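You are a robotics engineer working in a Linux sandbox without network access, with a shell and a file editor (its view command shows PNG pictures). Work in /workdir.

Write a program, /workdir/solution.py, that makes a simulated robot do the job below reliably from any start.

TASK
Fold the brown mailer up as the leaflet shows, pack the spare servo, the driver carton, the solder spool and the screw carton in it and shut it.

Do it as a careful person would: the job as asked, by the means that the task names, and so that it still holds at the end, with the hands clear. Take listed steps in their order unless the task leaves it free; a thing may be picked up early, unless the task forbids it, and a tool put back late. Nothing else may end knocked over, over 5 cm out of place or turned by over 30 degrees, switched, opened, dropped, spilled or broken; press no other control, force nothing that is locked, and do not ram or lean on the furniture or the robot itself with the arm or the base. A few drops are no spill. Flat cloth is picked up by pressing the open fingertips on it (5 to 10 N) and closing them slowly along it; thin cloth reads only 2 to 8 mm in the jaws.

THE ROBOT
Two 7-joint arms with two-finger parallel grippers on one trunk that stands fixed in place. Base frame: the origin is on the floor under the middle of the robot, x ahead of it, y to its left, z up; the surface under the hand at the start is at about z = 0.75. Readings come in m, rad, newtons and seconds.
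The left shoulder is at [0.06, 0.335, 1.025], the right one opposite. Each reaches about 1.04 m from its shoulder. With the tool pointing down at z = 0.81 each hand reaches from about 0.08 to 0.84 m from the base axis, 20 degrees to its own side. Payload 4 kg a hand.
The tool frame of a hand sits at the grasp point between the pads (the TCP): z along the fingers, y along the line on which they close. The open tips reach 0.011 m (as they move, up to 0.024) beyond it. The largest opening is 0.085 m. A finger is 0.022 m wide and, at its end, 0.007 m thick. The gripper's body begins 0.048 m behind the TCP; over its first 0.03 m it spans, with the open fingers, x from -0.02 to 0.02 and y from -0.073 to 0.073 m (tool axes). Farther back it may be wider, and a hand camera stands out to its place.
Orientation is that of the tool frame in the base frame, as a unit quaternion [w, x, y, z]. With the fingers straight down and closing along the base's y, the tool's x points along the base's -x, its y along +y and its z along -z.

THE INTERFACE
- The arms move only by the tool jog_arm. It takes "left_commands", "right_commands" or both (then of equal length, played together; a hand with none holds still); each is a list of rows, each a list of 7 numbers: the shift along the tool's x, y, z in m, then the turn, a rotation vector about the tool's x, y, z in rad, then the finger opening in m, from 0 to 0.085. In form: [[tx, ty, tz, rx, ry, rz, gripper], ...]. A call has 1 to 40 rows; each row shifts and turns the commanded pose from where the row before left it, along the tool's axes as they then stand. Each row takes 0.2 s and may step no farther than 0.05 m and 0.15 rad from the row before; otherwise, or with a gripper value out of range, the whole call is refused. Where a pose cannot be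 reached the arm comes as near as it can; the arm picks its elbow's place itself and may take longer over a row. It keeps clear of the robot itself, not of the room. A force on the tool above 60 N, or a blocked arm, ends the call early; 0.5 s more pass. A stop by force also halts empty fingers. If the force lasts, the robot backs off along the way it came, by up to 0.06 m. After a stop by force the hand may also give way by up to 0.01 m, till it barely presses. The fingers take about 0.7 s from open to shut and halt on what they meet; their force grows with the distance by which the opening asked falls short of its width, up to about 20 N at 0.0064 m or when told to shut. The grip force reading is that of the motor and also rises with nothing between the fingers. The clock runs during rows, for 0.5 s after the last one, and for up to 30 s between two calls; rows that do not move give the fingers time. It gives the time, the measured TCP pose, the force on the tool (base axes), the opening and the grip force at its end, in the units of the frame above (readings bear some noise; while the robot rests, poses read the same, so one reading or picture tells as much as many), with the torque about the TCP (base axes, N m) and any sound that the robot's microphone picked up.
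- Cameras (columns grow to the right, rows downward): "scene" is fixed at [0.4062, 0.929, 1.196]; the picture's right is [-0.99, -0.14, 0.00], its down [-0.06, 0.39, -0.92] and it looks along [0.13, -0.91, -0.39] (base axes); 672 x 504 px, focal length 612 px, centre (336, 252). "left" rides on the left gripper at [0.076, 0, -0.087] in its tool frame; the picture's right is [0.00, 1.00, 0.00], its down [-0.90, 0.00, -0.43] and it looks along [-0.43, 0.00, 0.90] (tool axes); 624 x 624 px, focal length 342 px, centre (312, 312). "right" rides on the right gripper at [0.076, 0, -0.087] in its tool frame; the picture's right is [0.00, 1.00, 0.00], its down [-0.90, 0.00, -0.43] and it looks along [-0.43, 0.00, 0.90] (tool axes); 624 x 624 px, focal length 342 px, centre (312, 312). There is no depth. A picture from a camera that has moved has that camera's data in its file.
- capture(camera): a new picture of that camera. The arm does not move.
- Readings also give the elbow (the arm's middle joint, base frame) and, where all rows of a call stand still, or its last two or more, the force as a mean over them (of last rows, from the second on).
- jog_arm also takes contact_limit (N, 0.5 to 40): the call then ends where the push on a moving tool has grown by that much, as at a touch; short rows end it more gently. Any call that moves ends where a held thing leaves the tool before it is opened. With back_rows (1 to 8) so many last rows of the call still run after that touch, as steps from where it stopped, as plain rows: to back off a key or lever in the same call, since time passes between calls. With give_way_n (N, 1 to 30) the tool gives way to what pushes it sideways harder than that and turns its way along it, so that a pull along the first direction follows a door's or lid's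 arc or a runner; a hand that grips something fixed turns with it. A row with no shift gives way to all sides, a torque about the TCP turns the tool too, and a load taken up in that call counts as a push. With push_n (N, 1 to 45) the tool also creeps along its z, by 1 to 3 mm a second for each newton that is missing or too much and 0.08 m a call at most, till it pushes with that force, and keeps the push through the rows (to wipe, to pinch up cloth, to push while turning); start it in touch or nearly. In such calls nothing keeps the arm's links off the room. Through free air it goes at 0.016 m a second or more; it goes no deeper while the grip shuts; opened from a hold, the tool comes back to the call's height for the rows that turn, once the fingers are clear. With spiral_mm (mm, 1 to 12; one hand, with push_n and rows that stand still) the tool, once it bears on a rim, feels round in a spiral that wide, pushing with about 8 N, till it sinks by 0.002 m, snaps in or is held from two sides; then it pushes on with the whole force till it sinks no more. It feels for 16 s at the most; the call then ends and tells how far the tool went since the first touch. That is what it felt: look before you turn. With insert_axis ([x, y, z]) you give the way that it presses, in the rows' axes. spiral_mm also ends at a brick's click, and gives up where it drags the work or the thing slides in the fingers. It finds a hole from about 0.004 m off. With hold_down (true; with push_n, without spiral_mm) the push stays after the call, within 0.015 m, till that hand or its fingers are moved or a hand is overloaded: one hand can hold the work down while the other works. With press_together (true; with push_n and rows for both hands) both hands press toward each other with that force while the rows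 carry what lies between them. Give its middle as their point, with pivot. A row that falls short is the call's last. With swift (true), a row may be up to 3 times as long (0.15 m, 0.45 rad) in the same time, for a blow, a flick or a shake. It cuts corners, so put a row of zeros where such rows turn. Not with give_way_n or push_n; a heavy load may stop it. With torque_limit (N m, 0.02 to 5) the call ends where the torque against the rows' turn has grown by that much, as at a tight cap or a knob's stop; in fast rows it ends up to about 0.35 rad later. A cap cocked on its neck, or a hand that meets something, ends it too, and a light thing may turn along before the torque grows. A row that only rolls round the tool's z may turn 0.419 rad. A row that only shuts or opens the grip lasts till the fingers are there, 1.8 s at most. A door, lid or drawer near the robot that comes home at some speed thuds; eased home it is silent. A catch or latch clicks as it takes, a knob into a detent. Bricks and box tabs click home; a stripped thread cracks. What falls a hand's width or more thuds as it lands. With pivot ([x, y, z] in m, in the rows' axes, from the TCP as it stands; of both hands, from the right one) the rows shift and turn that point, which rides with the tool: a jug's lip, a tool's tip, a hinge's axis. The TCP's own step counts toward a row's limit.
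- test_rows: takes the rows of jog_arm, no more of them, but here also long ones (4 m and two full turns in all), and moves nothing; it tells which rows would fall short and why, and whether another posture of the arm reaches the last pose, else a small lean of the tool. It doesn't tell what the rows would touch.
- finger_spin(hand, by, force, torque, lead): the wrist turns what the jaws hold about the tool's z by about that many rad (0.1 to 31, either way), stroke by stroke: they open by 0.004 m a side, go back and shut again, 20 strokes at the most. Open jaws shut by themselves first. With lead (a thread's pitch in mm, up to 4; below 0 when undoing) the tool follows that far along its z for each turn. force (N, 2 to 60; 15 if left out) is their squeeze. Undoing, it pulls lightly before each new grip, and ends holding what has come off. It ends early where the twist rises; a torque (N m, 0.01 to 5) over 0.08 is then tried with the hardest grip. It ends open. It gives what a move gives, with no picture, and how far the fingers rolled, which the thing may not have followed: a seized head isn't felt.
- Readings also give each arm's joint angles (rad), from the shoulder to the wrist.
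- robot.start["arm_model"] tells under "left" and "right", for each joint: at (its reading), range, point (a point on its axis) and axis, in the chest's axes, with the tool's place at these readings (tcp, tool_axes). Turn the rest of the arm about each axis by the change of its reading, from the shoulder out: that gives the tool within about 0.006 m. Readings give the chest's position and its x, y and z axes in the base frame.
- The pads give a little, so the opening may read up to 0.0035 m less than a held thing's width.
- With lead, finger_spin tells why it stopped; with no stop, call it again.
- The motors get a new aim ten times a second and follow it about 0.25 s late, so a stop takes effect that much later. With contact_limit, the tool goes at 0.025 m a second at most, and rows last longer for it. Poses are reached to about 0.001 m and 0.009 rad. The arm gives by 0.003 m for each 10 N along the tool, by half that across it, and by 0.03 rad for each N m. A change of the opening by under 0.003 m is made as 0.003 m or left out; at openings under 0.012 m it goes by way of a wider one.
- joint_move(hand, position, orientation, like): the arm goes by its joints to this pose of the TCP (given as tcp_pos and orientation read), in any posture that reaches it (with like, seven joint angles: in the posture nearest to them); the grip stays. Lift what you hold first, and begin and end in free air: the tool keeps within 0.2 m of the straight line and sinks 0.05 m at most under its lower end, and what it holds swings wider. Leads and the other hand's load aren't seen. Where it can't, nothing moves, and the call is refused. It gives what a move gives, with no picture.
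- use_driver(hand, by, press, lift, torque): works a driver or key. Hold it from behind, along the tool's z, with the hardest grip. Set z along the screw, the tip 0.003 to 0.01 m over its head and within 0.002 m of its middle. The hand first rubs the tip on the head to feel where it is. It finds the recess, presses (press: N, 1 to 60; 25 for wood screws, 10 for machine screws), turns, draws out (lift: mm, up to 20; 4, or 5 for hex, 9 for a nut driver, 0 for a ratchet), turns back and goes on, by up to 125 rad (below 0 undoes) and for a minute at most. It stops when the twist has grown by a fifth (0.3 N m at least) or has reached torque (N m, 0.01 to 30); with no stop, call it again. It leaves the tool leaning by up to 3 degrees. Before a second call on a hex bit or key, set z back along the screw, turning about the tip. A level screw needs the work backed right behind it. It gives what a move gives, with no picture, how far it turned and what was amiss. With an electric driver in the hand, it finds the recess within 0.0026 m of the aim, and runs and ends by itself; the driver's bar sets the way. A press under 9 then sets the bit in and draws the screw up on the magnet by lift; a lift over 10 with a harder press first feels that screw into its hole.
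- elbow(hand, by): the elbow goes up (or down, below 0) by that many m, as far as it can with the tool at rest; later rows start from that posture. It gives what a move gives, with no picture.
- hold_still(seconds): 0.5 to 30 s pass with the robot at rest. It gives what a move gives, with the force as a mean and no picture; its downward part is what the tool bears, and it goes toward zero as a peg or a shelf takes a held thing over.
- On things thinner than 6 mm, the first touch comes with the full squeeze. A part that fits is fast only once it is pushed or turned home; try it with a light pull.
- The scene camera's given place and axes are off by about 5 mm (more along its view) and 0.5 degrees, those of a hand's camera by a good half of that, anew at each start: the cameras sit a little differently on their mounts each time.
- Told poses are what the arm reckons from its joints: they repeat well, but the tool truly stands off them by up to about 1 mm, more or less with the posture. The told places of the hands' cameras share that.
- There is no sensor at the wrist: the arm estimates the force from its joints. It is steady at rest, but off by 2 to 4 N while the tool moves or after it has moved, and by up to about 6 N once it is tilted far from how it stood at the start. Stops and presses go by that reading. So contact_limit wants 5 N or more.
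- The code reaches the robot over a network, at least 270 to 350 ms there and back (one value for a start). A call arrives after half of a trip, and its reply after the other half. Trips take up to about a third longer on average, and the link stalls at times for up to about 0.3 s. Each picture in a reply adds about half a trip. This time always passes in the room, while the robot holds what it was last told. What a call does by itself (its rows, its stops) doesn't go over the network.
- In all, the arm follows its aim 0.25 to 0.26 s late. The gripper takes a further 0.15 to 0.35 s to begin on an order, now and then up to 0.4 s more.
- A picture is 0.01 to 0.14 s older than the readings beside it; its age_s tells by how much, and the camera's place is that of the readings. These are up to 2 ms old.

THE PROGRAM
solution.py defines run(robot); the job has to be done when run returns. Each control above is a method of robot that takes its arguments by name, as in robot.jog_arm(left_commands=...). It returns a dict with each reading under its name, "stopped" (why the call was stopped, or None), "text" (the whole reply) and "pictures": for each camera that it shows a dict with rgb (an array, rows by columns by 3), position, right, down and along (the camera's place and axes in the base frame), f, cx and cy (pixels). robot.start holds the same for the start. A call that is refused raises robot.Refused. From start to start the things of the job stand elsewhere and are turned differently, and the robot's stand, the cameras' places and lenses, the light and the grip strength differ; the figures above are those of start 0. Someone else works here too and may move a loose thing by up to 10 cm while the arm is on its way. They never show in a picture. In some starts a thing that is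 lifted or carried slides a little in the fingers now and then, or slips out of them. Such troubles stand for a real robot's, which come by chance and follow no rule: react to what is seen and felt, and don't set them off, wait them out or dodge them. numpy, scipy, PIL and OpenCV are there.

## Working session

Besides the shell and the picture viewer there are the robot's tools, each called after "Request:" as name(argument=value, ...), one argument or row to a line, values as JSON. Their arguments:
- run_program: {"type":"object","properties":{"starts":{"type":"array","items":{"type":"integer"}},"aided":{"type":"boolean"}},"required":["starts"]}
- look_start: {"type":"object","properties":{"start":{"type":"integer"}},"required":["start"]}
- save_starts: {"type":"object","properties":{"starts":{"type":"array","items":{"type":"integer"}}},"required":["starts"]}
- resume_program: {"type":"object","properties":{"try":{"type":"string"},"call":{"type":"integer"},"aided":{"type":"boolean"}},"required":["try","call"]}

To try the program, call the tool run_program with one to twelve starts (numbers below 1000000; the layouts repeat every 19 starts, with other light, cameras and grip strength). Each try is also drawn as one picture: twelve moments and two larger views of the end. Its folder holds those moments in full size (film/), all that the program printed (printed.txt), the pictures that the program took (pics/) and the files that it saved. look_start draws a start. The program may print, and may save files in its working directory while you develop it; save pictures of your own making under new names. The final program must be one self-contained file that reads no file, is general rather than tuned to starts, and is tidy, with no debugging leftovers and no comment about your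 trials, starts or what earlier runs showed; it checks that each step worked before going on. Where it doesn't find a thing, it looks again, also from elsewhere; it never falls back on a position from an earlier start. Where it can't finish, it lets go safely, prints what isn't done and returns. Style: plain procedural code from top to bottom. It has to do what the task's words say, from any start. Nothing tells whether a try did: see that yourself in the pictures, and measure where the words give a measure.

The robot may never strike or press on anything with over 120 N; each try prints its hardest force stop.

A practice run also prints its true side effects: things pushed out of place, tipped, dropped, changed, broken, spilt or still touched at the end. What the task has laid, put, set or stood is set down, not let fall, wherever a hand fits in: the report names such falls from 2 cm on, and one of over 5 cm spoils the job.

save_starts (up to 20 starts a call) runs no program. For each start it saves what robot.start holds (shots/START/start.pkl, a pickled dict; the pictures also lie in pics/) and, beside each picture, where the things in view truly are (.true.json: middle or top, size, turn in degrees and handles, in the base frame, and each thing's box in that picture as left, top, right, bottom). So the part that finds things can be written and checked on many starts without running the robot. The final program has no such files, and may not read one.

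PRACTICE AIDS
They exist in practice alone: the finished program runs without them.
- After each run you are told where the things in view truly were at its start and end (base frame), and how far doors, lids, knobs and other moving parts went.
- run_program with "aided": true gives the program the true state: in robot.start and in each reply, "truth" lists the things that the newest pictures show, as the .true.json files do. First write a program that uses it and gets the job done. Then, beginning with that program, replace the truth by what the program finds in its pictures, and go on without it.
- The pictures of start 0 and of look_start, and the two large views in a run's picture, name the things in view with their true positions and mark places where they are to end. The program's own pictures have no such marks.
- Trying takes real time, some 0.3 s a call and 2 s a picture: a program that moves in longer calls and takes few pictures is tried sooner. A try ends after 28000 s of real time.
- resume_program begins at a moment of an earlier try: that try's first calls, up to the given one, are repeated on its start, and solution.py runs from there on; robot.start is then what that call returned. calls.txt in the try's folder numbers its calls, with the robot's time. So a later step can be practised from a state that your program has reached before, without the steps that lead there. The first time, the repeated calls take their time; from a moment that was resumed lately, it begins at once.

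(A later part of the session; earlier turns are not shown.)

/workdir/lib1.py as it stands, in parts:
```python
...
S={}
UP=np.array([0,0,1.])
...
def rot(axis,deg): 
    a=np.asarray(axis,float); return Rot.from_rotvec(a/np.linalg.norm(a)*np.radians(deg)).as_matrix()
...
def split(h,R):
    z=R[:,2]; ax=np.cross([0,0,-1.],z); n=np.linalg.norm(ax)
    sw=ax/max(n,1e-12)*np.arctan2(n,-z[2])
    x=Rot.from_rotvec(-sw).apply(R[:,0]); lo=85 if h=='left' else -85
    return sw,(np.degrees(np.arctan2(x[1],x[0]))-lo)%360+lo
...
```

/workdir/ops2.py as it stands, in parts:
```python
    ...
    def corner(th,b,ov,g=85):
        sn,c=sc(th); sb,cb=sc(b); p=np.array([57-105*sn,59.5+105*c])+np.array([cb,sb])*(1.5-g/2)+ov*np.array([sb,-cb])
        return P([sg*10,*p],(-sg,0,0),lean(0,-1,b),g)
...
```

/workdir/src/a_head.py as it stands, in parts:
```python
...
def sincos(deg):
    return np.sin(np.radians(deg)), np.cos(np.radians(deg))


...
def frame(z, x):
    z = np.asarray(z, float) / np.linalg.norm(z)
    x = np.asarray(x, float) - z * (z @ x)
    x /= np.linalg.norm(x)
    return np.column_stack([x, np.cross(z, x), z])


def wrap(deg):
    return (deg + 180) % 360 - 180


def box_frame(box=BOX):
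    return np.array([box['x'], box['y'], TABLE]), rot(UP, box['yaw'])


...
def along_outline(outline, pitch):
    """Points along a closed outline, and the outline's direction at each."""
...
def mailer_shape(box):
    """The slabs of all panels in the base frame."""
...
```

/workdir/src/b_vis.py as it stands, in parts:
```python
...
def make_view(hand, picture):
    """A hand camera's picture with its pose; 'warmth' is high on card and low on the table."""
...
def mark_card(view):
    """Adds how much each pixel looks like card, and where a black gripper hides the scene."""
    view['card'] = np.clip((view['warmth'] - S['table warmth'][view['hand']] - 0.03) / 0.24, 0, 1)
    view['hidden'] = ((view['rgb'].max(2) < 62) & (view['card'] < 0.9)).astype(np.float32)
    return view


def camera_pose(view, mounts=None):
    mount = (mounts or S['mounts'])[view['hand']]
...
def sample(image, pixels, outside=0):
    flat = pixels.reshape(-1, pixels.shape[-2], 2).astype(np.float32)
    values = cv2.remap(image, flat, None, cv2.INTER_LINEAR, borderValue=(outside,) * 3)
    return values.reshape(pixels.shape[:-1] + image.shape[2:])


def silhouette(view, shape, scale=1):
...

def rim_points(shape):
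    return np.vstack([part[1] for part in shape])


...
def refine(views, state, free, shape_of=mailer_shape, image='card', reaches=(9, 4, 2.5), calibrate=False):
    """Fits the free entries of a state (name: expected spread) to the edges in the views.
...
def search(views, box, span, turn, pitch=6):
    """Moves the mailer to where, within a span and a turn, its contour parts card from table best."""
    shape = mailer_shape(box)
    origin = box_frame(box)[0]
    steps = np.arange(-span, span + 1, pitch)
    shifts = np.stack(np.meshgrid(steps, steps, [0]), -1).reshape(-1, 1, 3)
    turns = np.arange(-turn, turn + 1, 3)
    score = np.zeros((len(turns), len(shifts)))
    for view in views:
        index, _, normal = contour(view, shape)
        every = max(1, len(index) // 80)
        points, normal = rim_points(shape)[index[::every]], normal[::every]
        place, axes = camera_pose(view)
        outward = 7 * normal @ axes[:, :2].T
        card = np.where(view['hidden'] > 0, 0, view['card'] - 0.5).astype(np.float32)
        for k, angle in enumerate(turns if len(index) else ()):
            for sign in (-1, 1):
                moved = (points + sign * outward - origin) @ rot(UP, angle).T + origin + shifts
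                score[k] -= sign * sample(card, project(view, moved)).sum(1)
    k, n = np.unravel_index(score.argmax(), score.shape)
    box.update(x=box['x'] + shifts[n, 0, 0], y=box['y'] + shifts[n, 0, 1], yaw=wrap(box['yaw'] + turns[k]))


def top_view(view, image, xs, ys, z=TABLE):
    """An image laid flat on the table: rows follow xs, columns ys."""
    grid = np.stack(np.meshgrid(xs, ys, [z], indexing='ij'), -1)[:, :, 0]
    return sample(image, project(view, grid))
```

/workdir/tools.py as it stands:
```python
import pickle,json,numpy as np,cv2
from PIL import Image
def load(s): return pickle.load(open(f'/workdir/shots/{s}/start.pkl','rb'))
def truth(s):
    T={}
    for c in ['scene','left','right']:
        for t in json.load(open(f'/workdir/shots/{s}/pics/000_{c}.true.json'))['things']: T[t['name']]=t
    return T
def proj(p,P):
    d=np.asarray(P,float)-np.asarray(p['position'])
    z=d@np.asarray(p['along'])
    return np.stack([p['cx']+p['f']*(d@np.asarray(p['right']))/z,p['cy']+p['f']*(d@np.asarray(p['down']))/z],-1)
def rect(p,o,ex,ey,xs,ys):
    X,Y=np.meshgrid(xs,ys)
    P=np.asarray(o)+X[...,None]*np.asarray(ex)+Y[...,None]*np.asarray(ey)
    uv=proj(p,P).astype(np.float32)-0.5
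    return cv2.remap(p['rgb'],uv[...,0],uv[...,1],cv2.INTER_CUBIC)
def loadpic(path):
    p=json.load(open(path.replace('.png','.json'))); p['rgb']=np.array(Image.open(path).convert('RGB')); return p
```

View /workdir/v/a.png

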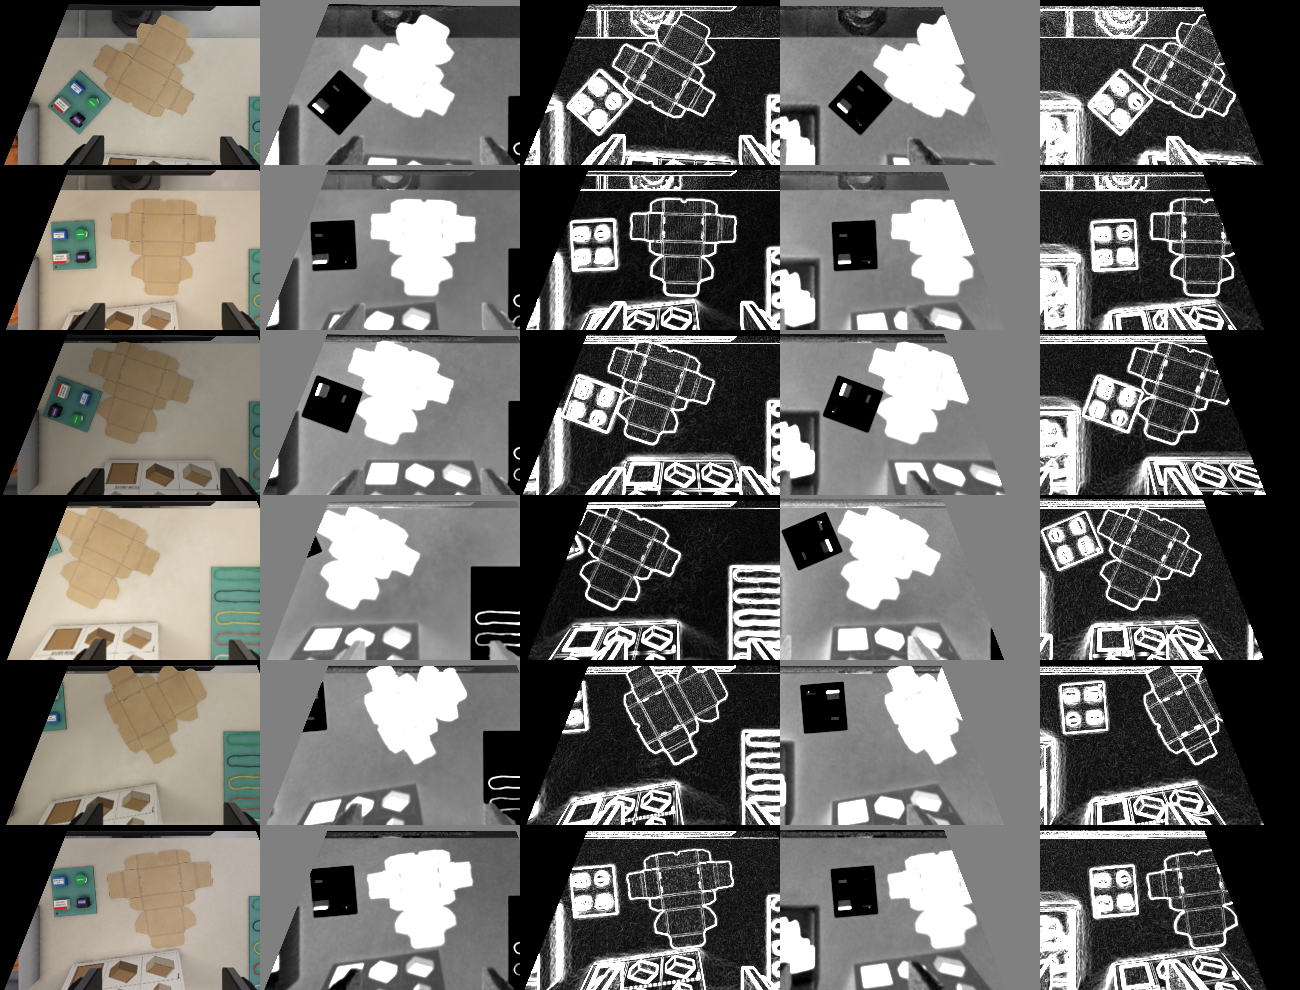

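```bash
cd /workdir; cat > src/c_move.py <<'E'

# ---------------------------------------------------------------- moving
# A pose is (TCP position, tool axes, finger opening) in the base frame.

DOWN = frame((0, 0, -1), (-1, 0, 0))
FIRST_AZIMUTH = {'left': 150, 'right': -140}    # each wrist turns its camera one full turn on from here
SHOULDERS = {'left': np.array([60, 335]), 'right': np.array([60, -335])}
TO_FRONT, TO_BACK = (0, -1, 0), (0, 1, 0)


class Trouble(Exception):
    """Something that keeps the job from going on."""


def tip_reach(opening):
    return np.sqrt(57.5 ** 2 - (opening / 2 - 5.5) ** 2) - 33.4


def table_pose(x, y, height, opening=0, azimuth=180):
    """Fingers straight down, their tips at a height over the table."""
    return np.array([x, y, TABLE + height + tip_reach(opening)]), rot(UP, azimuth - 180) @ DOWN, opening


def pose(tip, camera, fingers=(0, 0, -1), opening=0):
    """From the point between the fingertips, the camera's side and the fingers' way, in the mailer's frame."""
    origin, axes = box_frame()
    tool = axes @ frame(fingers, camera)
    return origin + axes @ tip - tool[:, 2] * tip_reach(opening), tool, opening


def leaning(du, dv, deg):
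    """The fingers' way when the hand leans toward (du, dv)."""
    s, c = sincos(deg)
    return -du * s, -dv * s, -c


def shifted(start, by=(0, 0, 0), opening=None):
    return start[0] + box_frame()[1] @ by, start[1], start[2] if opening is None else opening


def grip_width(hand):
    return 1000 * S['reply'][hand + '_grip_width']


def measured(hand):
    w, x, y, z = S['reply'][hand + '_orientation']
    return 1000 * np.array(S['reply'][hand + '_tcp_pos']), Rotation.from_quat([x, y, z, w]).as_matrix()


def fingertips(hand):
    """Where the point between the fingertips truly is, in the mailer's frame."""
    origin, axes = box_frame()
    place, tool = measured(hand)
    return (place + tool[:, 2] * tip_reach(grip_width(hand)) - origin) @ axes


def lean_and_azimuth(hand, tool):
    axis = np.cross(-UP, tool[:, 2])
    lean = axis / max(np.linalg.norm(axis), 1e-12) * np.arctan2(np.linalg.norm(axis), -tool[2, 2])
    x, y, _ = Rotation.from_rotvec(-lean).apply(tool[:, 0])
    return lean, (np.degrees(np.arctan2(y, x)) - FIRST_AZIMUTH[hand]) % 360 + FIRST_AZIMUTH[hand]


def rows_needed(hand, a, b, step, turn):
    (lean_a, azimuth_a), (lean_b, azimuth_b) = (lean_and_azimuth(hand, p[1]) for p in (a, b))
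    if abs(azimuth_b - azimuth_a) < 30:
        angle = 1.05 * np.degrees(Rotation.from_matrix(a[1].T @ b[1]).magnitude())
    else:
        angle = np.degrees(np.linalg.norm(lean_b - lean_a)) + abs(azimuth_b - azimuth_a)
    return int(np.ceil(max(1, np.linalg.norm(b[0] - a[0]) / step, angle / turn) - 1e-6))


def between(hand, a, b, t):
    (lean_a, azimuth_a), (lean_b, azimuth_b) = (lean_and_azimuth(hand, p[1]) for p in (a, b))
    tool = (Rotation.from_rotvec(lean_a + (lean_b - lean_a) * t).as_matrix()
            @ rot(UP, azimuth_a + (azimuth_b - azimuth_a) * t - 180) @ DOWN)
    return a[0] + (b[0] - a[0]) * t, tool, a[2] + (b[2] - a[2]) * t


def row_between(a, b):
    return [*map(float, (b[0] - a[0]) @ a[1] / 1000), *map(float, Rotation.from_matrix(a[1].T @ b[1]).as_rotvec()),
            float(np.clip(b[2] / 1000, 0, 0.085))]


def take_reply(reply):
    S['reply'] = reply
    S['clicks'] += sum(line.count('click') for line in reply['text'].split('\n') if 'heard' in line)


def move(paths, step=35, turn=7.4, settle=0):
    """Takes each hand through its list of poses, the hands keeping time with each other."""
    tracks = {hand: [S['aim'][hand]] for hand in paths}
    for k in range(max(map(len, paths.values()))):
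        legs = {hand: (tracks[hand][-1], path[min(k, len(path) - 1)]) for hand, path in paths.items()}
        n = max(rows_needed(hand, *leg, step, turn) for hand, leg in legs.items())
        for hand, leg in legs.items():
            tracks[hand] += [between(hand, *leg, (i + 1) / n) for i in range(n)]
    tracks = {hand: track[1:] + track[-1:] * settle for hand, track in tracks.items()}
    while any(tracks.values()):
        batch = {hand: [S['aim'][hand]] + track[:40] for hand, track in tracks.items()}
        take_reply(S['robot'].jog_arm(**{hand + '_commands': list(map(row_between, part, part[1:]))
                                         for hand, part in batch.items()}))
        why = S['reply']['stopped'] or ('out of reach' if 'out of reach' in S['reply']['text'] else None)
        if why:
            row = re.search(r'row (\d+)', S['reply']['text'])
            done = max(int(row.group(1)) - 1, 0) if row else 0
            rest = {hand: tracks[hand][done:] if hand in tracks else [S['aim'][hand]] for hand in HANDS}
            S['aim'] = {hand: (*measured(hand), rest[hand][0][2]) for hand in HANDS}
            if 'left the tool' not in why:
                raise Trouble('a move was stopped: ' + why)
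            return move(rest, step, min(1.1 * turn, 8.4))
        S['aim'].update({hand: part[-1] for hand, part in batch.items()})
        tracks = {hand: track[40:] for hand, track in tracks.items()}


def wait(seconds):
    take_reply(S['robot'].hold_still(seconds=seconds))


def raised(hand, height, opening=None):
    """The hand's aim, lifted straight up till the fingertips are at least that high over the table."""
    place, tool, width = S['aim'][hand]
    return shifted(S['aim'][hand], UP * max(0, TABLE + height - place[2] - tool[2, 2] * tip_reach(width)), opening)

E
cat > src/d_survey.py <<'E'

# ---------------------------------------------------------------- finding the mailer and the free room

LOOKOUTS = {'left': (380, 250, 1200), 'right': (380, -130, 1200)}
POSTURES = {'left': [-0.66, 0.26, -1.22, 1.23, 0.25, 1.81, 2.65], 'right': [0.06, 0.28, -0.7, 1.11, 0.18, 1.82, 2.45]}
MAP_X, MAP_Y = np.arange(0, 900, 3.0), np.arange(-480, 720, 3.0)
PLACE_SPREAD = {'x': 20, 'y': 20, 'yaw': 10}


def take_view(hand):
    return make_view(hand, S['robot'].capture(camera=hand)['pictures'][hand])


def middle_of_blank():
    origin, axes = box_frame()
    return origin + axes @ (0, 45, 0)


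def overhead():
    """Poses from which both cameras see all of the mailer."""
    x, y, _ = middle_of_blank()
    x, y = np.clip(x, 340, 470), np.clip(y, 60, 220)
    return {'left': [table_pose(x, y + 160, 240, 85)], 'right': [table_pose(x, y - 140, 240, 85)]}


def fit_mailer(views, creases):
    """Fits the mailer's place and the given creases (name: least and greatest angle) to the views."""
    for name, (low, high) in creases.items():
        angles = np.arange(low, high + 1, 5)
        score = np.array([agreement(views, {**BOX, name: angle}) for angle in angles])
        BOX[name] = angles[np.argmax(score - 0.5 * np.abs(angles - BOX.get(name, 0)))]
    return refine(views, BOX, {**PLACE_SPREAD, **dict.fromkeys(creases, 10)})


def look(creases=None, hands=HANDS):
    """Finds the mailer anew from where the hands are. Tells whether it lay where it was thought to."""
    before = dict(BOX)
    for attempt in range(3):
        views = [mark_card(take_view(hand)) for hand in hands]
        fits = []
        for span, turn in ((0, 0), (36, 15), (132, 60 * (attempt + 1))):
            BOX.update(before)
            if span:
                search(views, BOX, span, turn)
            fits.append((fit_mailer(views, creases or {}), dict(BOX)))
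            if fits[-1][0] > 0.75:
                break
        quality, best = max(fits, key=lambda fit: fit[0])
        if quality > 0.5:
            BOX.update(best)
            return np.hypot(BOX['x'] - before['x'], BOX['y'] - before['y']) + abs(wrap(BOX['yaw'] - before['yaw'])) < 8
        BOX.update(before)
        move({hand: [raised(hand, 200 + 40 * attempt)] for hand in hands}, settle=1)
    raise Trouble('the mailer cannot be made out')


def find_blank(views):
    """The flat blank is the largest patch of card colour."""
    card = sum(top_view(view, view['card'], MAP_X, MAP_Y) for view in views) > 0.6
    card = cv2.morphologyEx(np.uint8(card), cv2.MORPH_OPEN, np.ones((7, 7)))
    count, _, stats, centres = cv2.connectedComponentsWithStats(card)
    if count < 2:
        return False
    column, row = centres[1 + stats[1:, cv2.CC_STAT_AREA].argmax()].astype(int)
    BOX.update(x=MAP_X[row], y=MAP_Y[column], yaw=0)
    search(views, BOX, 84, 180)
    return refine(views, BOX, PLACE_SPREAD, reaches=(12, 6, 4)) > 0.25


def views_all_round():
    """Pictures of the blank with each wrist turned three ways; they tell how the cameras sit."""
    x, y, _ = middle_of_blank()
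    x, views = np.clip(x, 380, 460), []
    for hand, other, side, y in (('left', 'right', 1, np.clip(y, 120, 300)), ('right', 'left', -1, np.clip(y, 0, 110))):
        move({other: [table_pose(380, y - side * 320, 380, 85)]})
        for turn, height in ((0, 235), (90, 270), (180, 235)):
            move({hand: [table_pose(x, y, height, 85, 180 + side * turn)]}, settle=1)
            views.append(mark_card(take_view(hand)))
        move({hand: [table_pose(380, y + side * 260, 380, 85)]})
    return views


def map_table(views):
    """Notes the table's near edge and how far each spot is from anything that stands on the table."""
    blank = np.zeros((len(MAP_X), len(MAP_Y)), np.uint8)
    for corners, _, _ in mailer_shape(BOX):
        cv2.fillPoly(blank, [np.int32(np.round((corners[:len(corners) // 2, 1::-1] - (MAP_Y[0], MAP_X[0])) / 3))], 1)
    blank = cv2.dilate(blank, cv2.getStructuringElement(cv2.MORPH_ELLIPSE, (9, 9))) > 0
    bare, teal = np.zeros_like(blank), np.zeros_like(blank)
    for view in views:
        light = cv2.GaussianBlur(np.log(view['rgb'] + 8), (0, 0), 1)
        slope = np.hypot(cv2.Sobel(light, -1, 1, 0), cv2.Sobel(light, -1, 0, 1)).max(2) / 8
        tint = view['warmth'] - S['table warmth'][view['hand']]
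        plain = (slope < 0.02) & (tint > -0.07) & (tint < 0.12) & (view['hidden'] == 0)
        bare |= top_view(view, np.float32(plain), MAP_X, MAP_Y) > 0.9
    for view in views[:2]:
        teal |= top_view(view, np.float32(view['warmth'] < S['table warmth'][view['hand']] - 0.35), MAP_X, MAP_Y) > 0.5
    bare = cv2.morphologyEx(np.uint8(bare), cv2.MORPH_OPEN, np.ones((3, 3))) > 0
    ahead = np.abs(MAP_Y - 100) < 330
    share = (bare & ~blank)[:, ahead].sum(1) / np.maximum((~blank)[:, ahead].sum(1), 1)
    S['edge'] = MAP_X[np.argmax(np.convolve(share > 0.35, np.ones(8), 'valid') == 8)] - 5
    free = bare | blank | (MAP_X < S['edge'] + 12)[:, None]
    _, parts = cv2.connectedComponents(np.uint8(free), connectivity=4)
    _, things, stats, _ = cv2.connectedComponentsWithStats(np.uint8(parts != parts[blank][0]))
    taken = ((things > 0) & (stats[things, cv2.CC_STAT_AREA] > 60)) | (teal & blank & (MAP_X > S['edge'] + 12)[:, None])
    for shoulder in SHOULDERS.values():
        taken |= np.hypot(MAP_X[:, None] - shoulder[0], MAP_Y - shoulder[1]) < 70
    inside, outside = (cv2.distanceTransform(np.uint8(m), cv2.DIST_L2, 5) for m in (taken, ~taken))
    S['room'] = 3 * (outside - inside)


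def room(points):
    """The distance from table points to the nearest thing that is in the way."""
    rows = np.clip(((points[..., 0] - MAP_X[0]) / 3 + 0.5).astype(int), 0, len(MAP_X) - 1)
    columns = np.clip(((points[..., 1] - MAP_Y[0]) / 3 + 0.5).astype(int), 0, len(MAP_Y) - 1)
    return S['room'][rows, columns]


def survey():
    for hand in HANDS:
        take_reply(S['robot'].joint_move(hand=hand, position=[c / 1000 for c in LOOKOUTS[hand]],
                                         orientation=[0, 0, 1, 0], like=POSTURES[hand]))
    S['aim'] = {hand: (*measured(hand), 85) for hand in HANDS}
    for ahead in (0, 50, -40):
        move({hand: [(np.add(LOOKOUTS[hand], (ahead, 0, 0)), DOWN, 85)] for hand in HANDS}, settle=1)
        S['mounts'] = {hand: np.zeros(6) for hand in HANDS}
        views = [take_view(hand) for hand in HANDS]
        S['table warmth'] = {view['hand']: np.percentile(top_view(view, view['warmth'], MAP_X[100:205], MAP_Y[110:290]), 35)
                             for view in views}
        if not find_blank([mark_card(view) for view in views]):
            continue
        views += views_all_round()
        if refine(views, BOX, PLACE_SPREAD, reaches=(12, 5, 2.5, 2.5), calibrate=True) > 0.8:
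            return map_table(views)
    raise Trouble('the flat mailer was not found')

E
cat > src/e_place.py <<'E'

# ---------------------------------------------------------------- sliding the blank into place

WORK_YAW = -90
FLAT_OUTLINE = np.vstack([along_outline(panel[3], 14)[0] for name, panel in PANELS.items() if name != 'base'])


def turned_flat(points, yaw):
    return np.asarray(points, float) @ rot(UP, yaw)[:2, :2].T


def best_station(needed, wish, least_x):
    """The place nearest the wished one where the needed points (mailer's frame) have room."""
    places = np.stack(np.meshgrid(np.arange(least_x, 480, 4.0), np.arange(130, 320, 4.0)), -1).reshape(-1, 2)
    lack = np.maximum(0, 6 - room(places[:, None] + turned_flat(needed, WORK_YAW))).max(1)
    return places[np.argmin(20 * lack + np.linalg.norm(places - wish, axis=1))]


def corner_pairs():
    """Opposite inside corners of the blank, for the left and the right fingertips: point and edge normals."""
    def by_ear(su, sv):
        return (su * 131, sv * 55.5), ((su, 0), (0, sv))

    def by_flap(su):
        return (su * 69, 215), ((su, 0), (su * 0.34, 0.94))

    pairs = [(far, by_ear(-su, -1)) for su in (-1, 1) for far in (by_ear(su, 1), by_flap(su))]
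    return pairs + [pair[::-1] for pair in pairs]


CAGES = corner_pairs()


def in_corner(corner, yaw, gap):
    """From the blank's middle to shut, upright fingertips that stand a gap off both edges of a corner."""
    normals = turned_flat(corner[1], yaw)
    return turned_flat(corner[0], yaw) + np.linalg.solve(normals, np.abs(normals) @ (11, 7) + gap)


def cage_margin(cage, yaw, places):
    """By how much both hands have table, room and reach when the blank lies at these places."""
    offsets = [in_corner(corner, yaw, 4) for corner in cage]
    apart = offsets[0] - offsets[1]
    margin = apart[1] - 0.6 * np.linalg.norm(apart)
    for hand, offset in zip(HANDS, offsets):
        tip = places + offset
        out = np.linalg.norm(tip - SHOULDERS[hand], axis=-1)
        for limit in (tip[..., 0] - S['edge'] - 8, room(tip) - 12, room(tip + (22, 0)) - 12, out - 230, 730 - out):
            margin = np.minimum(margin, limit)
    return margin


def plan_slides(station):
    """The cheapest way to the station from each state (cage, yaw, x, y) of a grid."""
    axes = (np.arange(-180, 180, 5), station[0] + np.arange(-120, 230, 12), station[1] + np.arange(-300, 230, 12))
    places = np.stack(np.meshgrid(*axes[1:], indexing='ij'), -1)
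    cost, allowed = [], []
    for yaw in axes[0]:
        outline = places[:, :, None] + turned_flat(FLAT_OUTLINE, yaw)
        clear, overhang = room(outline).min(2), np.maximum(0, S['edge'] - outline[..., 0].min(2))
        borne = places[..., 0] + turned_flat((0, 45), yaw)[0] > S['edge'] + 45
        cost.append(1 + (np.maximum(0, 20 - clear) / 4) ** 2 + overhang / 60)
        allowed.append([(cage_margin(cage, yaw, places) > 6) & borne & (clear > -20) for cage in CAGES])
    allowed = np.swapaxes(allowed, 0, 1)
    allowed[:, :, -1] = allowed[:, :, :, -1] = False
    cost = np.broadcast_to(cost, allowed.shape).ravel()
    nodes, links = np.arange(allowed.size).reshape(allowed.shape), []
    steps = [(0, a - 1, b - 1, c - 1) for a, b, c in np.ndindex(3, 3, 3)][14:] + [(k, 0, 0, 0) for k in range(1, 5)]
    for step in steps:
        both = allowed & np.roll(allowed, step, (0, 1, 2, 3))
        a, b = nodes[both], np.roll(nodes, step, (0, 1, 2, 3))[both]
        length = np.linalg.norm(np.multiply(step[1:], (16, 12, 12)))
        links.append((a, b, length * (cost[a] + cost[b]) / 2 + 400 * bool(step[0])))
    a, b, weight = map(np.concatenate, zip(*links))
    goals = nodes[:, (WORK_YAW + 180) // 5, 10, 25]
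    distance, following, _ = dijkstra(csr_matrix((weight, (a, b)), (nodes.size,) * 2), directed=False,
                                      indices=goals, return_predecessors=True, min_only=True)
    return axes, distance.reshape(nodes.shape), following


def next_slide(plan):
    """The cage and the path (yaw, x, y) of the first slide from where the blank lies."""
    axes, distance, following = plan
    here = np.array([BOX['yaw'], BOX['x'], BOX['y']])
    away = np.sqrt((3 * wrap(axes[0] - here[0]))[:, None, None] ** 2
                   + (axes[1] - here[1])[:, None] ** 2 + (axes[2] - here[2]) ** 2)
    margins = np.array([cage_margin(cage, here[0], here[1:]) for cage in CAGES]).reshape(-1, 1, 1, 1)
    total = np.where((away < 30) & (margins > -4), distance + 25 * away + 300 * np.maximum(0, -margins), np.inf)
    if not np.isfinite(total.min()):
        raise Trouble('there is no free way to slide the blank')
    node, path = total.argmin(), [here]
    cage = np.unravel_index(node, total.shape)[0]
    while node >= 0 and np.unravel_index(node, total.shape)[0] == cage:
        path.append([axis[i] for axis, i in zip(axes, np.unravel_index(node, total.shape)[1:])])
        node = following[node]
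    path = np.array(path)
    path[:, 0] = np.unwrap(path[:, 0], period=360)
    path[1:-1] = (path[:-2] + path[1:-1] + path[2:]) / 3
    return CAGES[cage], path


def caged(cage, path, gap, heights):
    return {hand: [table_pose(*(state[1:] + in_corner(corner, state[0], gap)), height)
                   for state in path for height in heights] for hand, corner in zip(HANDS, cage)}


def place_blank():
    """Slides the blank, held between two fingertips, to where there is room to fold it."""
    fingers = [(u, v) for u in (-15, 15) for v in (300, -140)]
    station = best_station(np.vstack([1.03 * FLAT_OUTLINE, fingers]), (370, 150), S['edge'] + 130)
    plan = plan_slides(station)
    for _ in range(12):
        if abs(BOX['x'] - station[0]) < 5 and abs(BOX['y'] - station[1]) < 10 and abs(wrap(BOX['yaw'] - WORK_YAW)) < 4:
            return
        cage, path = next_slide(plan)
        move(caged(cage, path[:1], 7, (130, 50)), settle=1)
        if look():
            path[0] = path[0, 0] + wrap(BOX['yaw'] - path[0, 0]), BOX['x'], BOX['y']
            move(caged(cage, path[:1], 7, (10,)), step=20)
            move(caged(cage, path[:1], 7, (0.5, 0.5)), step=6)
            move(caged(cage, path[:1], 0.5, (0.5,)), step=4)
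            move(caged(cage, path, 0.5, (0.5,)), step=22, settle=1)
            BOX.update(zip(('yaw', 'x', 'y'), path[-1]))
            move(caged(cage, path[-1:], 6, (0.5, 0.5, 20)), step=10)
        move({hand: [raised(hand, 130)] + path for hand, path in overhead().items()}, settle=1)
        look()
    raise Trouble('the blank could not be slid into place')

E
python3 - <<'E'
p='/workdir/src/b_vis.py'; s=open(p).read()
s=s.replace('''def rim_points(shape):''','''def agreement(views, box):
    """The card-coloured pixels in the mailer's silhouette, less the others."""
    shape = mailer_shape(box)
    return sum(view['gain'][silhouette(view, shape) > 0].sum() for view in views)


def rim_points(shape):''')
s=s.replace('''    return view


def camera_pose''','''    view['gain'] = (view['card'] - 0.5) * (1 - view['hidden'])
    return view


def camera_pose''')
s=s.replace("        card = np.where(view['hidden'] > 0, 0, view['card'] - 0.5).astype(np.float32)\n","").replace("sample(card, project","sample(view['gain'], project")
s=s.replace("view['card'] = np.clip((view['warmth'] - S['table warmth'][view['hand']] - 0.03) / 0.24, 0, 1)","view['card'] = np.float32(np.clip((view['warmth'] - S['table warmth'][view['hand']] - 0.03) / 0.24, 0, 1))")
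open(p,'w').write(s)
E
cat > v/m.py <<'E'
import sys,time; sys.path.insert(0,'/workdir')
from tools import loadpic
import glob,json,pickle
from PIL import Image
for f in sorted(glob.glob('src/[a-e]_*.py')): exec(open(f).read())
np.set_printoptions(suppress=True,precision=1,linewidth=200)
ims=[]
for run in sys.argv[1:]:
  for d in sorted(glob.glob(f'runs/{run}*')):
    fs=sorted(glob.glob(f'{d}/pics/*.png'))[3:11]; t0=time.time()
    V=[make_view(f.split('_')[-1][:-4],loadpic(f)) for f in fs]
    S['mounts']={h:np.zeros(6) for h in HANDS}; BOX.clear()
    S['table warmth'] = {view['hand']: np.percentile(top_view(view, view['warmth'], MAP_X[100:205], MAP_Y[110:290]), 35) for view in V[:2]}
    for v in V: mark_card(v)
    ok=find_blank(V[:2]); q=refine(V, BOX, PLACE_SPREAD, reaches=(12, 5, 2.5, 2.5), calibrate=True); map_table(V); t1=time.time()
    im=np.maximum(*[top_view(v,v['rgb'],MAP_X,MAP_Y) for v in V[:2]]).astype(np.uint8).copy(); im[S['room']<0]//=2; im[np.abs(S['room'])<4]=(255,0,0)
    fingers = [(u, v) for u in (-15, 15) for v in (300, -140)]
    station = best_station(np.vstack([1.03 * FLAT_OUTLINE, fingers]), (370, 150), S['edge'] + 130)
    plan=plan_slides(station); out=f"{d[5:]} {ok} q{q:.2f} edge {S['edge']} st {station} t {t1-t0:.1f} {time.time()-t1:.1f}"
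    for k in range(6):
        if abs(BOX['x'] - station[0]) < 5 and abs(BOX['y'] - station[1]) < 10 and abs(wrap(BOX['yaw'] - WORK_YAW)) < 4: break
        try: cage,path=next_slide(plan)
        except Trouble as e: out+=' '+str(e); break
        cl=[room(p[1:]+turned_flat(FLAT_OUTLINE,p[0])).min() for p in path]
        out+=f" | c{CAGES.index(cage)} n{len(path)} {path[-1]} cl {cl[0]:.0f}/{min(cl):.0f}"
        for c,col in zip(cage,((0,0,255),(0,160,0))):
            P=np.array([p[1:]+in_corner(c,p[0],0) for p in path]); cv2.polylines(im,[np.int32((P[:,::-1]-(MAP_Y[0],0))/3)],False,col,2)
        BOX.update(zip(('yaw','x','y'),path[-1]))
    for p in station+turned_flat(FLAT_OUTLINE,-90): cv2.circle(im,(int((p[1]-MAP_Y[0])/3),int(p[0]/3)),1,(0,0,0),-1)
    cv2.putText(im,d[14:],(5,20),0,.7,(255,255,0),2); print(out); ims.append(im[20:])
while len(ims)%3: ims.append(ims[0]*0)
Image.fromarray(np.vstack([np.hstack(ims[i:i+3]) for i in range(0,len(ims),3)])).save('v/a.png')
E
python3 v/m.py 041
```

```text
041_start0 True q0.92 edge 286.0 st [416. 194.] t 2.2 1.0 | c3 n16 [-10. 500. 194.] cl 13/13 | c1 n3 [-15. 500. 206.] cl 28/28 | c0 n18 [-90. 416. 194.] cl 34/11
041_start10 True q0.93 edge -5.0 st [361. 150.] t 2.0 0.8 | c6 n3 [-115.  337.   42.] cl 15/13 | c0 n12 [-90. 361. 150.] cl 15/12
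041_start13 True q0.95 edge 190.0 st [328. 150.] t 1.8 0.8 | c3 n7 [  5. 400. 162.] cl 40/21 | c1 n8 [-25. 400. 162.] cl 21/21 | c0 n15 [-90. 328. 150.] cl 37/25
041_start14 True q0.90 edge 190.0 st [340. 202.] t 2.2 0.8 | c0 n5 [-90. 340. 202.] cl 12/12
041_start5 True q0.96 edge 193.0 st [383. 202.] t 2.0 0.8 | c0 n6 [-90. 383. 202.] cl 18/12
041_start7 True q0.91 edge 190.0 st [324. 206.] t 1.8 0.7 | c0 n7 [-90. 324. 206.] cl 6/6
```

View /workdir/v/a.png

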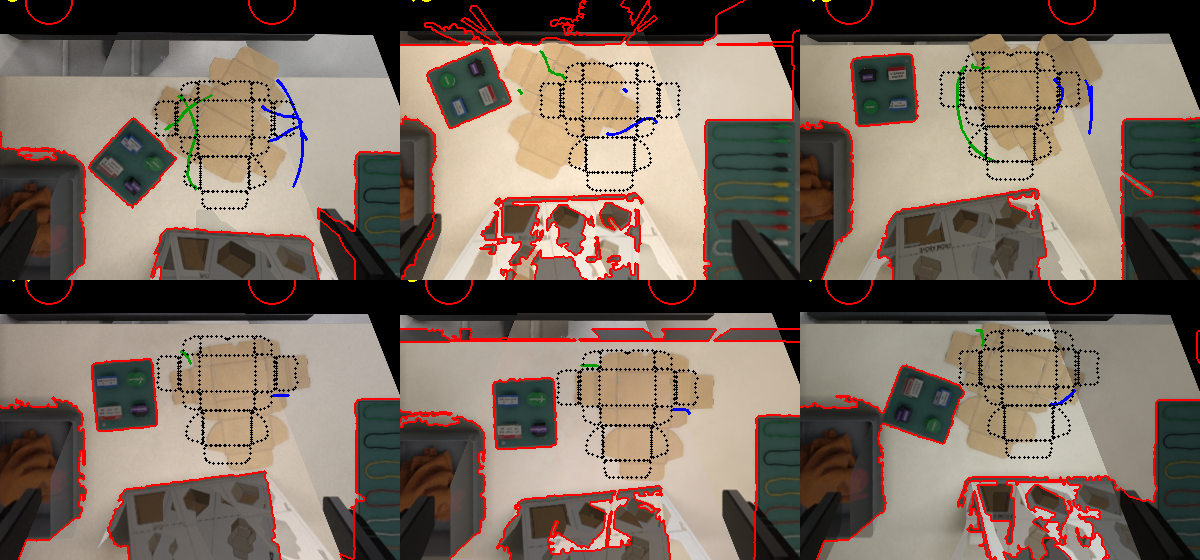

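```bash
cd /workdir; python3 - <<'E'
p='/workdir/src/d_survey.py'; s=open(p).read()
a=s.index('def map_table'); b=s.index('def room(')
s=s[:a]+'''def steepness(view):
    light = cv2.GaussianBlur(np.log(view['rgb'] + 8), (0, 0), 1)
    return np.hypot(cv2.Sobel(light, -1, 1, 0), cv2.Sobel(light, -1, 0, 1)).max(2) / 8


def near_edge(views, blank):
    """The table's near edge is the last long line across the map before the blank's middle."""
    line, seen = 0, 0
    for view in views:
        counts = ~blank & (np.abs(MAP_Y - 60) < 420) & (top_view(view, view['rgb'], MAP_X, MAP_Y).max(2) > 0)
        line += np.where(counts, np.minimum(top_view(view, steepness(view), MAP_X, MAP_Y), 0.025), 0).sum(1)
        seen += counts.sum(1)
    rows = np.flatnonzero((line > 0.018 * seen) & (seen > 40) & (MAP_X < BOX['x']))
    if len(rows) == 0:
        raise Trouble('the edge of the table was not found')
    return MAP_X[rows[-1]] - 3


def map_table(views):
    """Notes the table's near edge and how far each spot is from anything that stands on the table."""
    blank = np.zeros((len(MAP_X), len(MAP_Y)), np.uint8)
    for corners, _, _ in mailer_shape(BOX):
        cv2.fillPoly(blank, [np.int32(np.round((corners[:len(corners) // 2, 1::-1] - (MAP_Y[0], MAP_X[0])) / 3))], 1)
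    blank = cv2.dilate(blank, cv2.getStructuringElement(cv2.MORPH_ELLIPSE, (9, 9))) > 0
    S['edge'] = near_edge(views[:2], blank)
    on_table = (MAP_X > S['edge'] + 12)[:, None]
    free, teal = blank | ~on_table, np.zeros_like(blank)
    for view in views:
        tint = view['warmth'] - S['table warmth'][view['hand']]
        plain = (steepness(view) < 0.02) & (tint > -0.08) & (tint < 0.12) & (view['hidden'] == 0)
        bare = np.uint8((top_view(view, np.float32(plain), MAP_X, MAP_Y) > 0.9) & on_table)
        _, parts = cv2.connectedComponents(cv2.morphologyEx(bare, cv2.MORPH_OPEN, np.ones((3, 3))), connectivity=4)
        free |= np.isin(parts, parts[blank & (parts > 0)])
        teal |= (top_view(view, np.float32((tint < -0.4) & (view['hidden'] == 0)), MAP_X, MAP_Y) > 0.9) & on_table
    _, things, stats, _ = cv2.connectedComponentsWithStats(np.uint8(~free | (teal & blank)))
    taken = (things > 0) & (stats[things, cv2.CC_STAT_AREA] > 60)
    for shoulder in SHOULDERS.values():
        taken |= np.hypot(MAP_X[:, None] - shoulder[0], MAP_Y - shoulder[1]) < 70
    inside, outside = (cv2.distanceTransform(np.uint8(m), cv2.DIST_L2, 5) for m in (taken, ~taken))
    S['room'] = 3 * (outside - inside)


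'''+s[b:]
open(p,'w').write(s)
E
python3 v/m.py 041; sed -n 1,30p runs/018_start16/printed.txt | cut -c1-170
```

```text
041_start0 True q0.92 edge 288.0 st [418. 194.] t 2.2 0.9 | c3 n16 [-10. 502. 194.] cl 13/13 | c1 n3 [-15. 502. 206.] cl 28/28 | c0 n19 [-90. 418. 194.] cl 35/8
041_start10 True q0.93 edge 189.0 st [339. 150.] t 2.1 0.8 | c0 n11 [-90. 339. 150.] cl 15/15
041_start13 True q0.95 edge 192.0 st [330. 150.] t 1.9 0.7 | c3 n7 [  5. 402. 150.] cl 40/20 | c1 n7 [-20. 402. 150.] cl 20/19 | c0 n16 [-90. 330. 150.] cl 33/22
041_start14 True q0.90 edge 189.0 st [339. 202.] t 2.1 0.7 | c0 n5 [-90. 339. 202.] cl 12/12
041_start5 True q0.96 edge 237.0 st [371. 202.] t 2.1 0.8 | c0 n6 [-90. 371. 202.] cl 18/12
041_start7 True q0.91 edge 189.0 st [319. 198.] t 2.2 0.8 | c0 n7 [-90. 319. 198.] cl 6/6
look box [416.  99. 751.] yaw -96.0 tilt 0 
cage l: [-138.2   67.1    0.5] F[-0.3  0.9 -0.2] g0.0 ey0.37 r: [139.  -66.7  -0. ] F[ 1.8  0.7 -1.9] g0.0 ey-0.26
caged l: [-138.2   67.4    0.9] F[1.  0.9 0.8] g0.0 ey0.41 r: [138.6 -66.9   0.4] F[ 0.9  1.  -1.9] g0.0 ey-0.19
look box [-0.  4.  2.] yaw -89.0 tilt 0 
press l: [ 0.2 20.7  8. ] F[-0.8  6.4 33.8] g85.5 ey0.23 r: [  25.8 -131.7   99.6] F[ 1.   1.  -1.3] g0.0 ey-0.13
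push l: [ 0.2 20.7  7.9] F[ 0.4  6.7 37.5] g85.5 ey0.23 r: [  25.8 -123.    -1.5] F[  1.7 -13.6   0.7] g0.0 ey-0.10
  edge 0.04963805735276594
kinked l: [ 0.2 20.7  7.9] F[ 0.4  6.9 37.5] g85.5 ey0.23 r: [  25.9 -108.9   37. ] F[  5.1 -14.1   3.8] g0.0 ey-0.11
 l: [ 0.3 20.8  7.8] F[ 0.3  6.7 37.6] g85.5 ey0.23 r: [ 25.9 -34.8  28.6] F[ 4.5 -8.6  7.9] g0.0 ey-0.13
over box [0.  0.1 1. ] yaw -89.0 tilt 0 FW=141 LFE=-12 RFE=-12
look box [-0.  -0.9  2. ] yaw -89.0 tilt 0 FW=84 LFE=-5 RFE=-5
press l: [  0.4 291.7 128.4] F[ 1.6 -1.6  0.7] g0.0 ey0.35 r: [-1.  -9.5  7.1] F[ 6.8 -9.2 29.3] g86.1 ey-0.05
push l: [  0.1 281.6   0.5] F[ 1.2 15.  -0.4] g0.0 ey0.35 r: [-1.5 -9.   7. ] F[  8.1 -10.4  32.9] g86.1 ey-0.05
  edge -1.4321694947013839
kinked l: [  0.2 219.4  33.4] F[2.  4.4 0.2] g0.0 ey0.36 r: [-1.7 -9.3  7. ] F[  7.6 -10.1  32.7] g86.1 ey-0.05
kink box [-2.  2.  1.] yaw -88.0 tilt 0 FW=84 LFE=-5 LID=2 RFE=-5 TF=110
rest box [-1.3  1.8  1. ] yaw -88.0 tilt 0 FW=84 LFE=-5 LID=1 RFE=-5 TF=56
look box [-1.3  1.8  2. ] yaw -88.0 tilt 0 LID=1 RFE=-5 TF=56
press l: [ 29.7 229.6  77.5] F[ 0.9 -0.9  0. ] g66.9 ey0.29 r: [166.3   0.7   7.6] F[11.9 -3.1 25.2] g74.4 ey-0.31
pinch l: [ 25.  217.   20.3] F[1.2 1.2 1.4] g3.3 ey0.28 r: [165.2   0.5   7.7] F[11.6 -2.7 26. ] g74.4 ey-0.30
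 box [-3.   0.1  2. ] yaw -88.0 tilt 0 RFE=-5 RIW=0 RWT=-0 TF=90
 l: [ 24.9 169.7 136. ] F[-0.6  0.8  0.7] g3.3 ey0.30 r: [164.8   0.3   7.8] F[11.7 -2.7 26.3] g74.4 ey-0.30
45.0 box [-3.   0.1  4. ] yaw -88.0 tilt 0 BW=37 LID=12 RFE=-5 RIW=1 ROW=-1 RWT=1 TF=42
 l: [ 24.6  26.1 181.5] F[-0.6  1.6 -0.8] g3.3 ey0.32 r: [164.7   0.3   7.8] F[11.6 -2.7 26.2] g74.4 ey-0.30
100.0 box [-3.   0.1  3. ] yaw -88.0 tilt 0 BW=95 LID=7 RFE=-5 RIW=1 TF=-12
 l: [ 24.7 -53.4 146.3] F[-1.2  1.3 -0.5] g3.3 ey0.32 r: [164.6   0.3   7.7] F[11.2 -3.1 28.1] g74.7 ey-0.30
130.0 box [-3.  -0.9  3. ] yaw -88.0 tilt 1 FW=84 LID=6 RFE=-5 RIW=1 TF=-32
 l: [ 24.3 -88.5 107.8] F[-1.8  4.1  1.2] g3.3 ey0.31 r: [164.    0.2   7.5] F[10.4 -3.4 27.7] g74.7 ey-0.30
148.0 box [-3.1 -1.9  2. ] yaw -88.0 tilt 0 FW=84 LID=14 RBE=-4 RFE=-5 RIW=1 ROW=0 RWT=-1 TF=-47
 l: [ 24.2  65.9 183.6] F[-1.5 -1.7  0.9] g2.7 ey0.31 r: [163.8   0.3   7.6] F[ 9.9 -3.4 27.3] g74.7 ey-0.30
```

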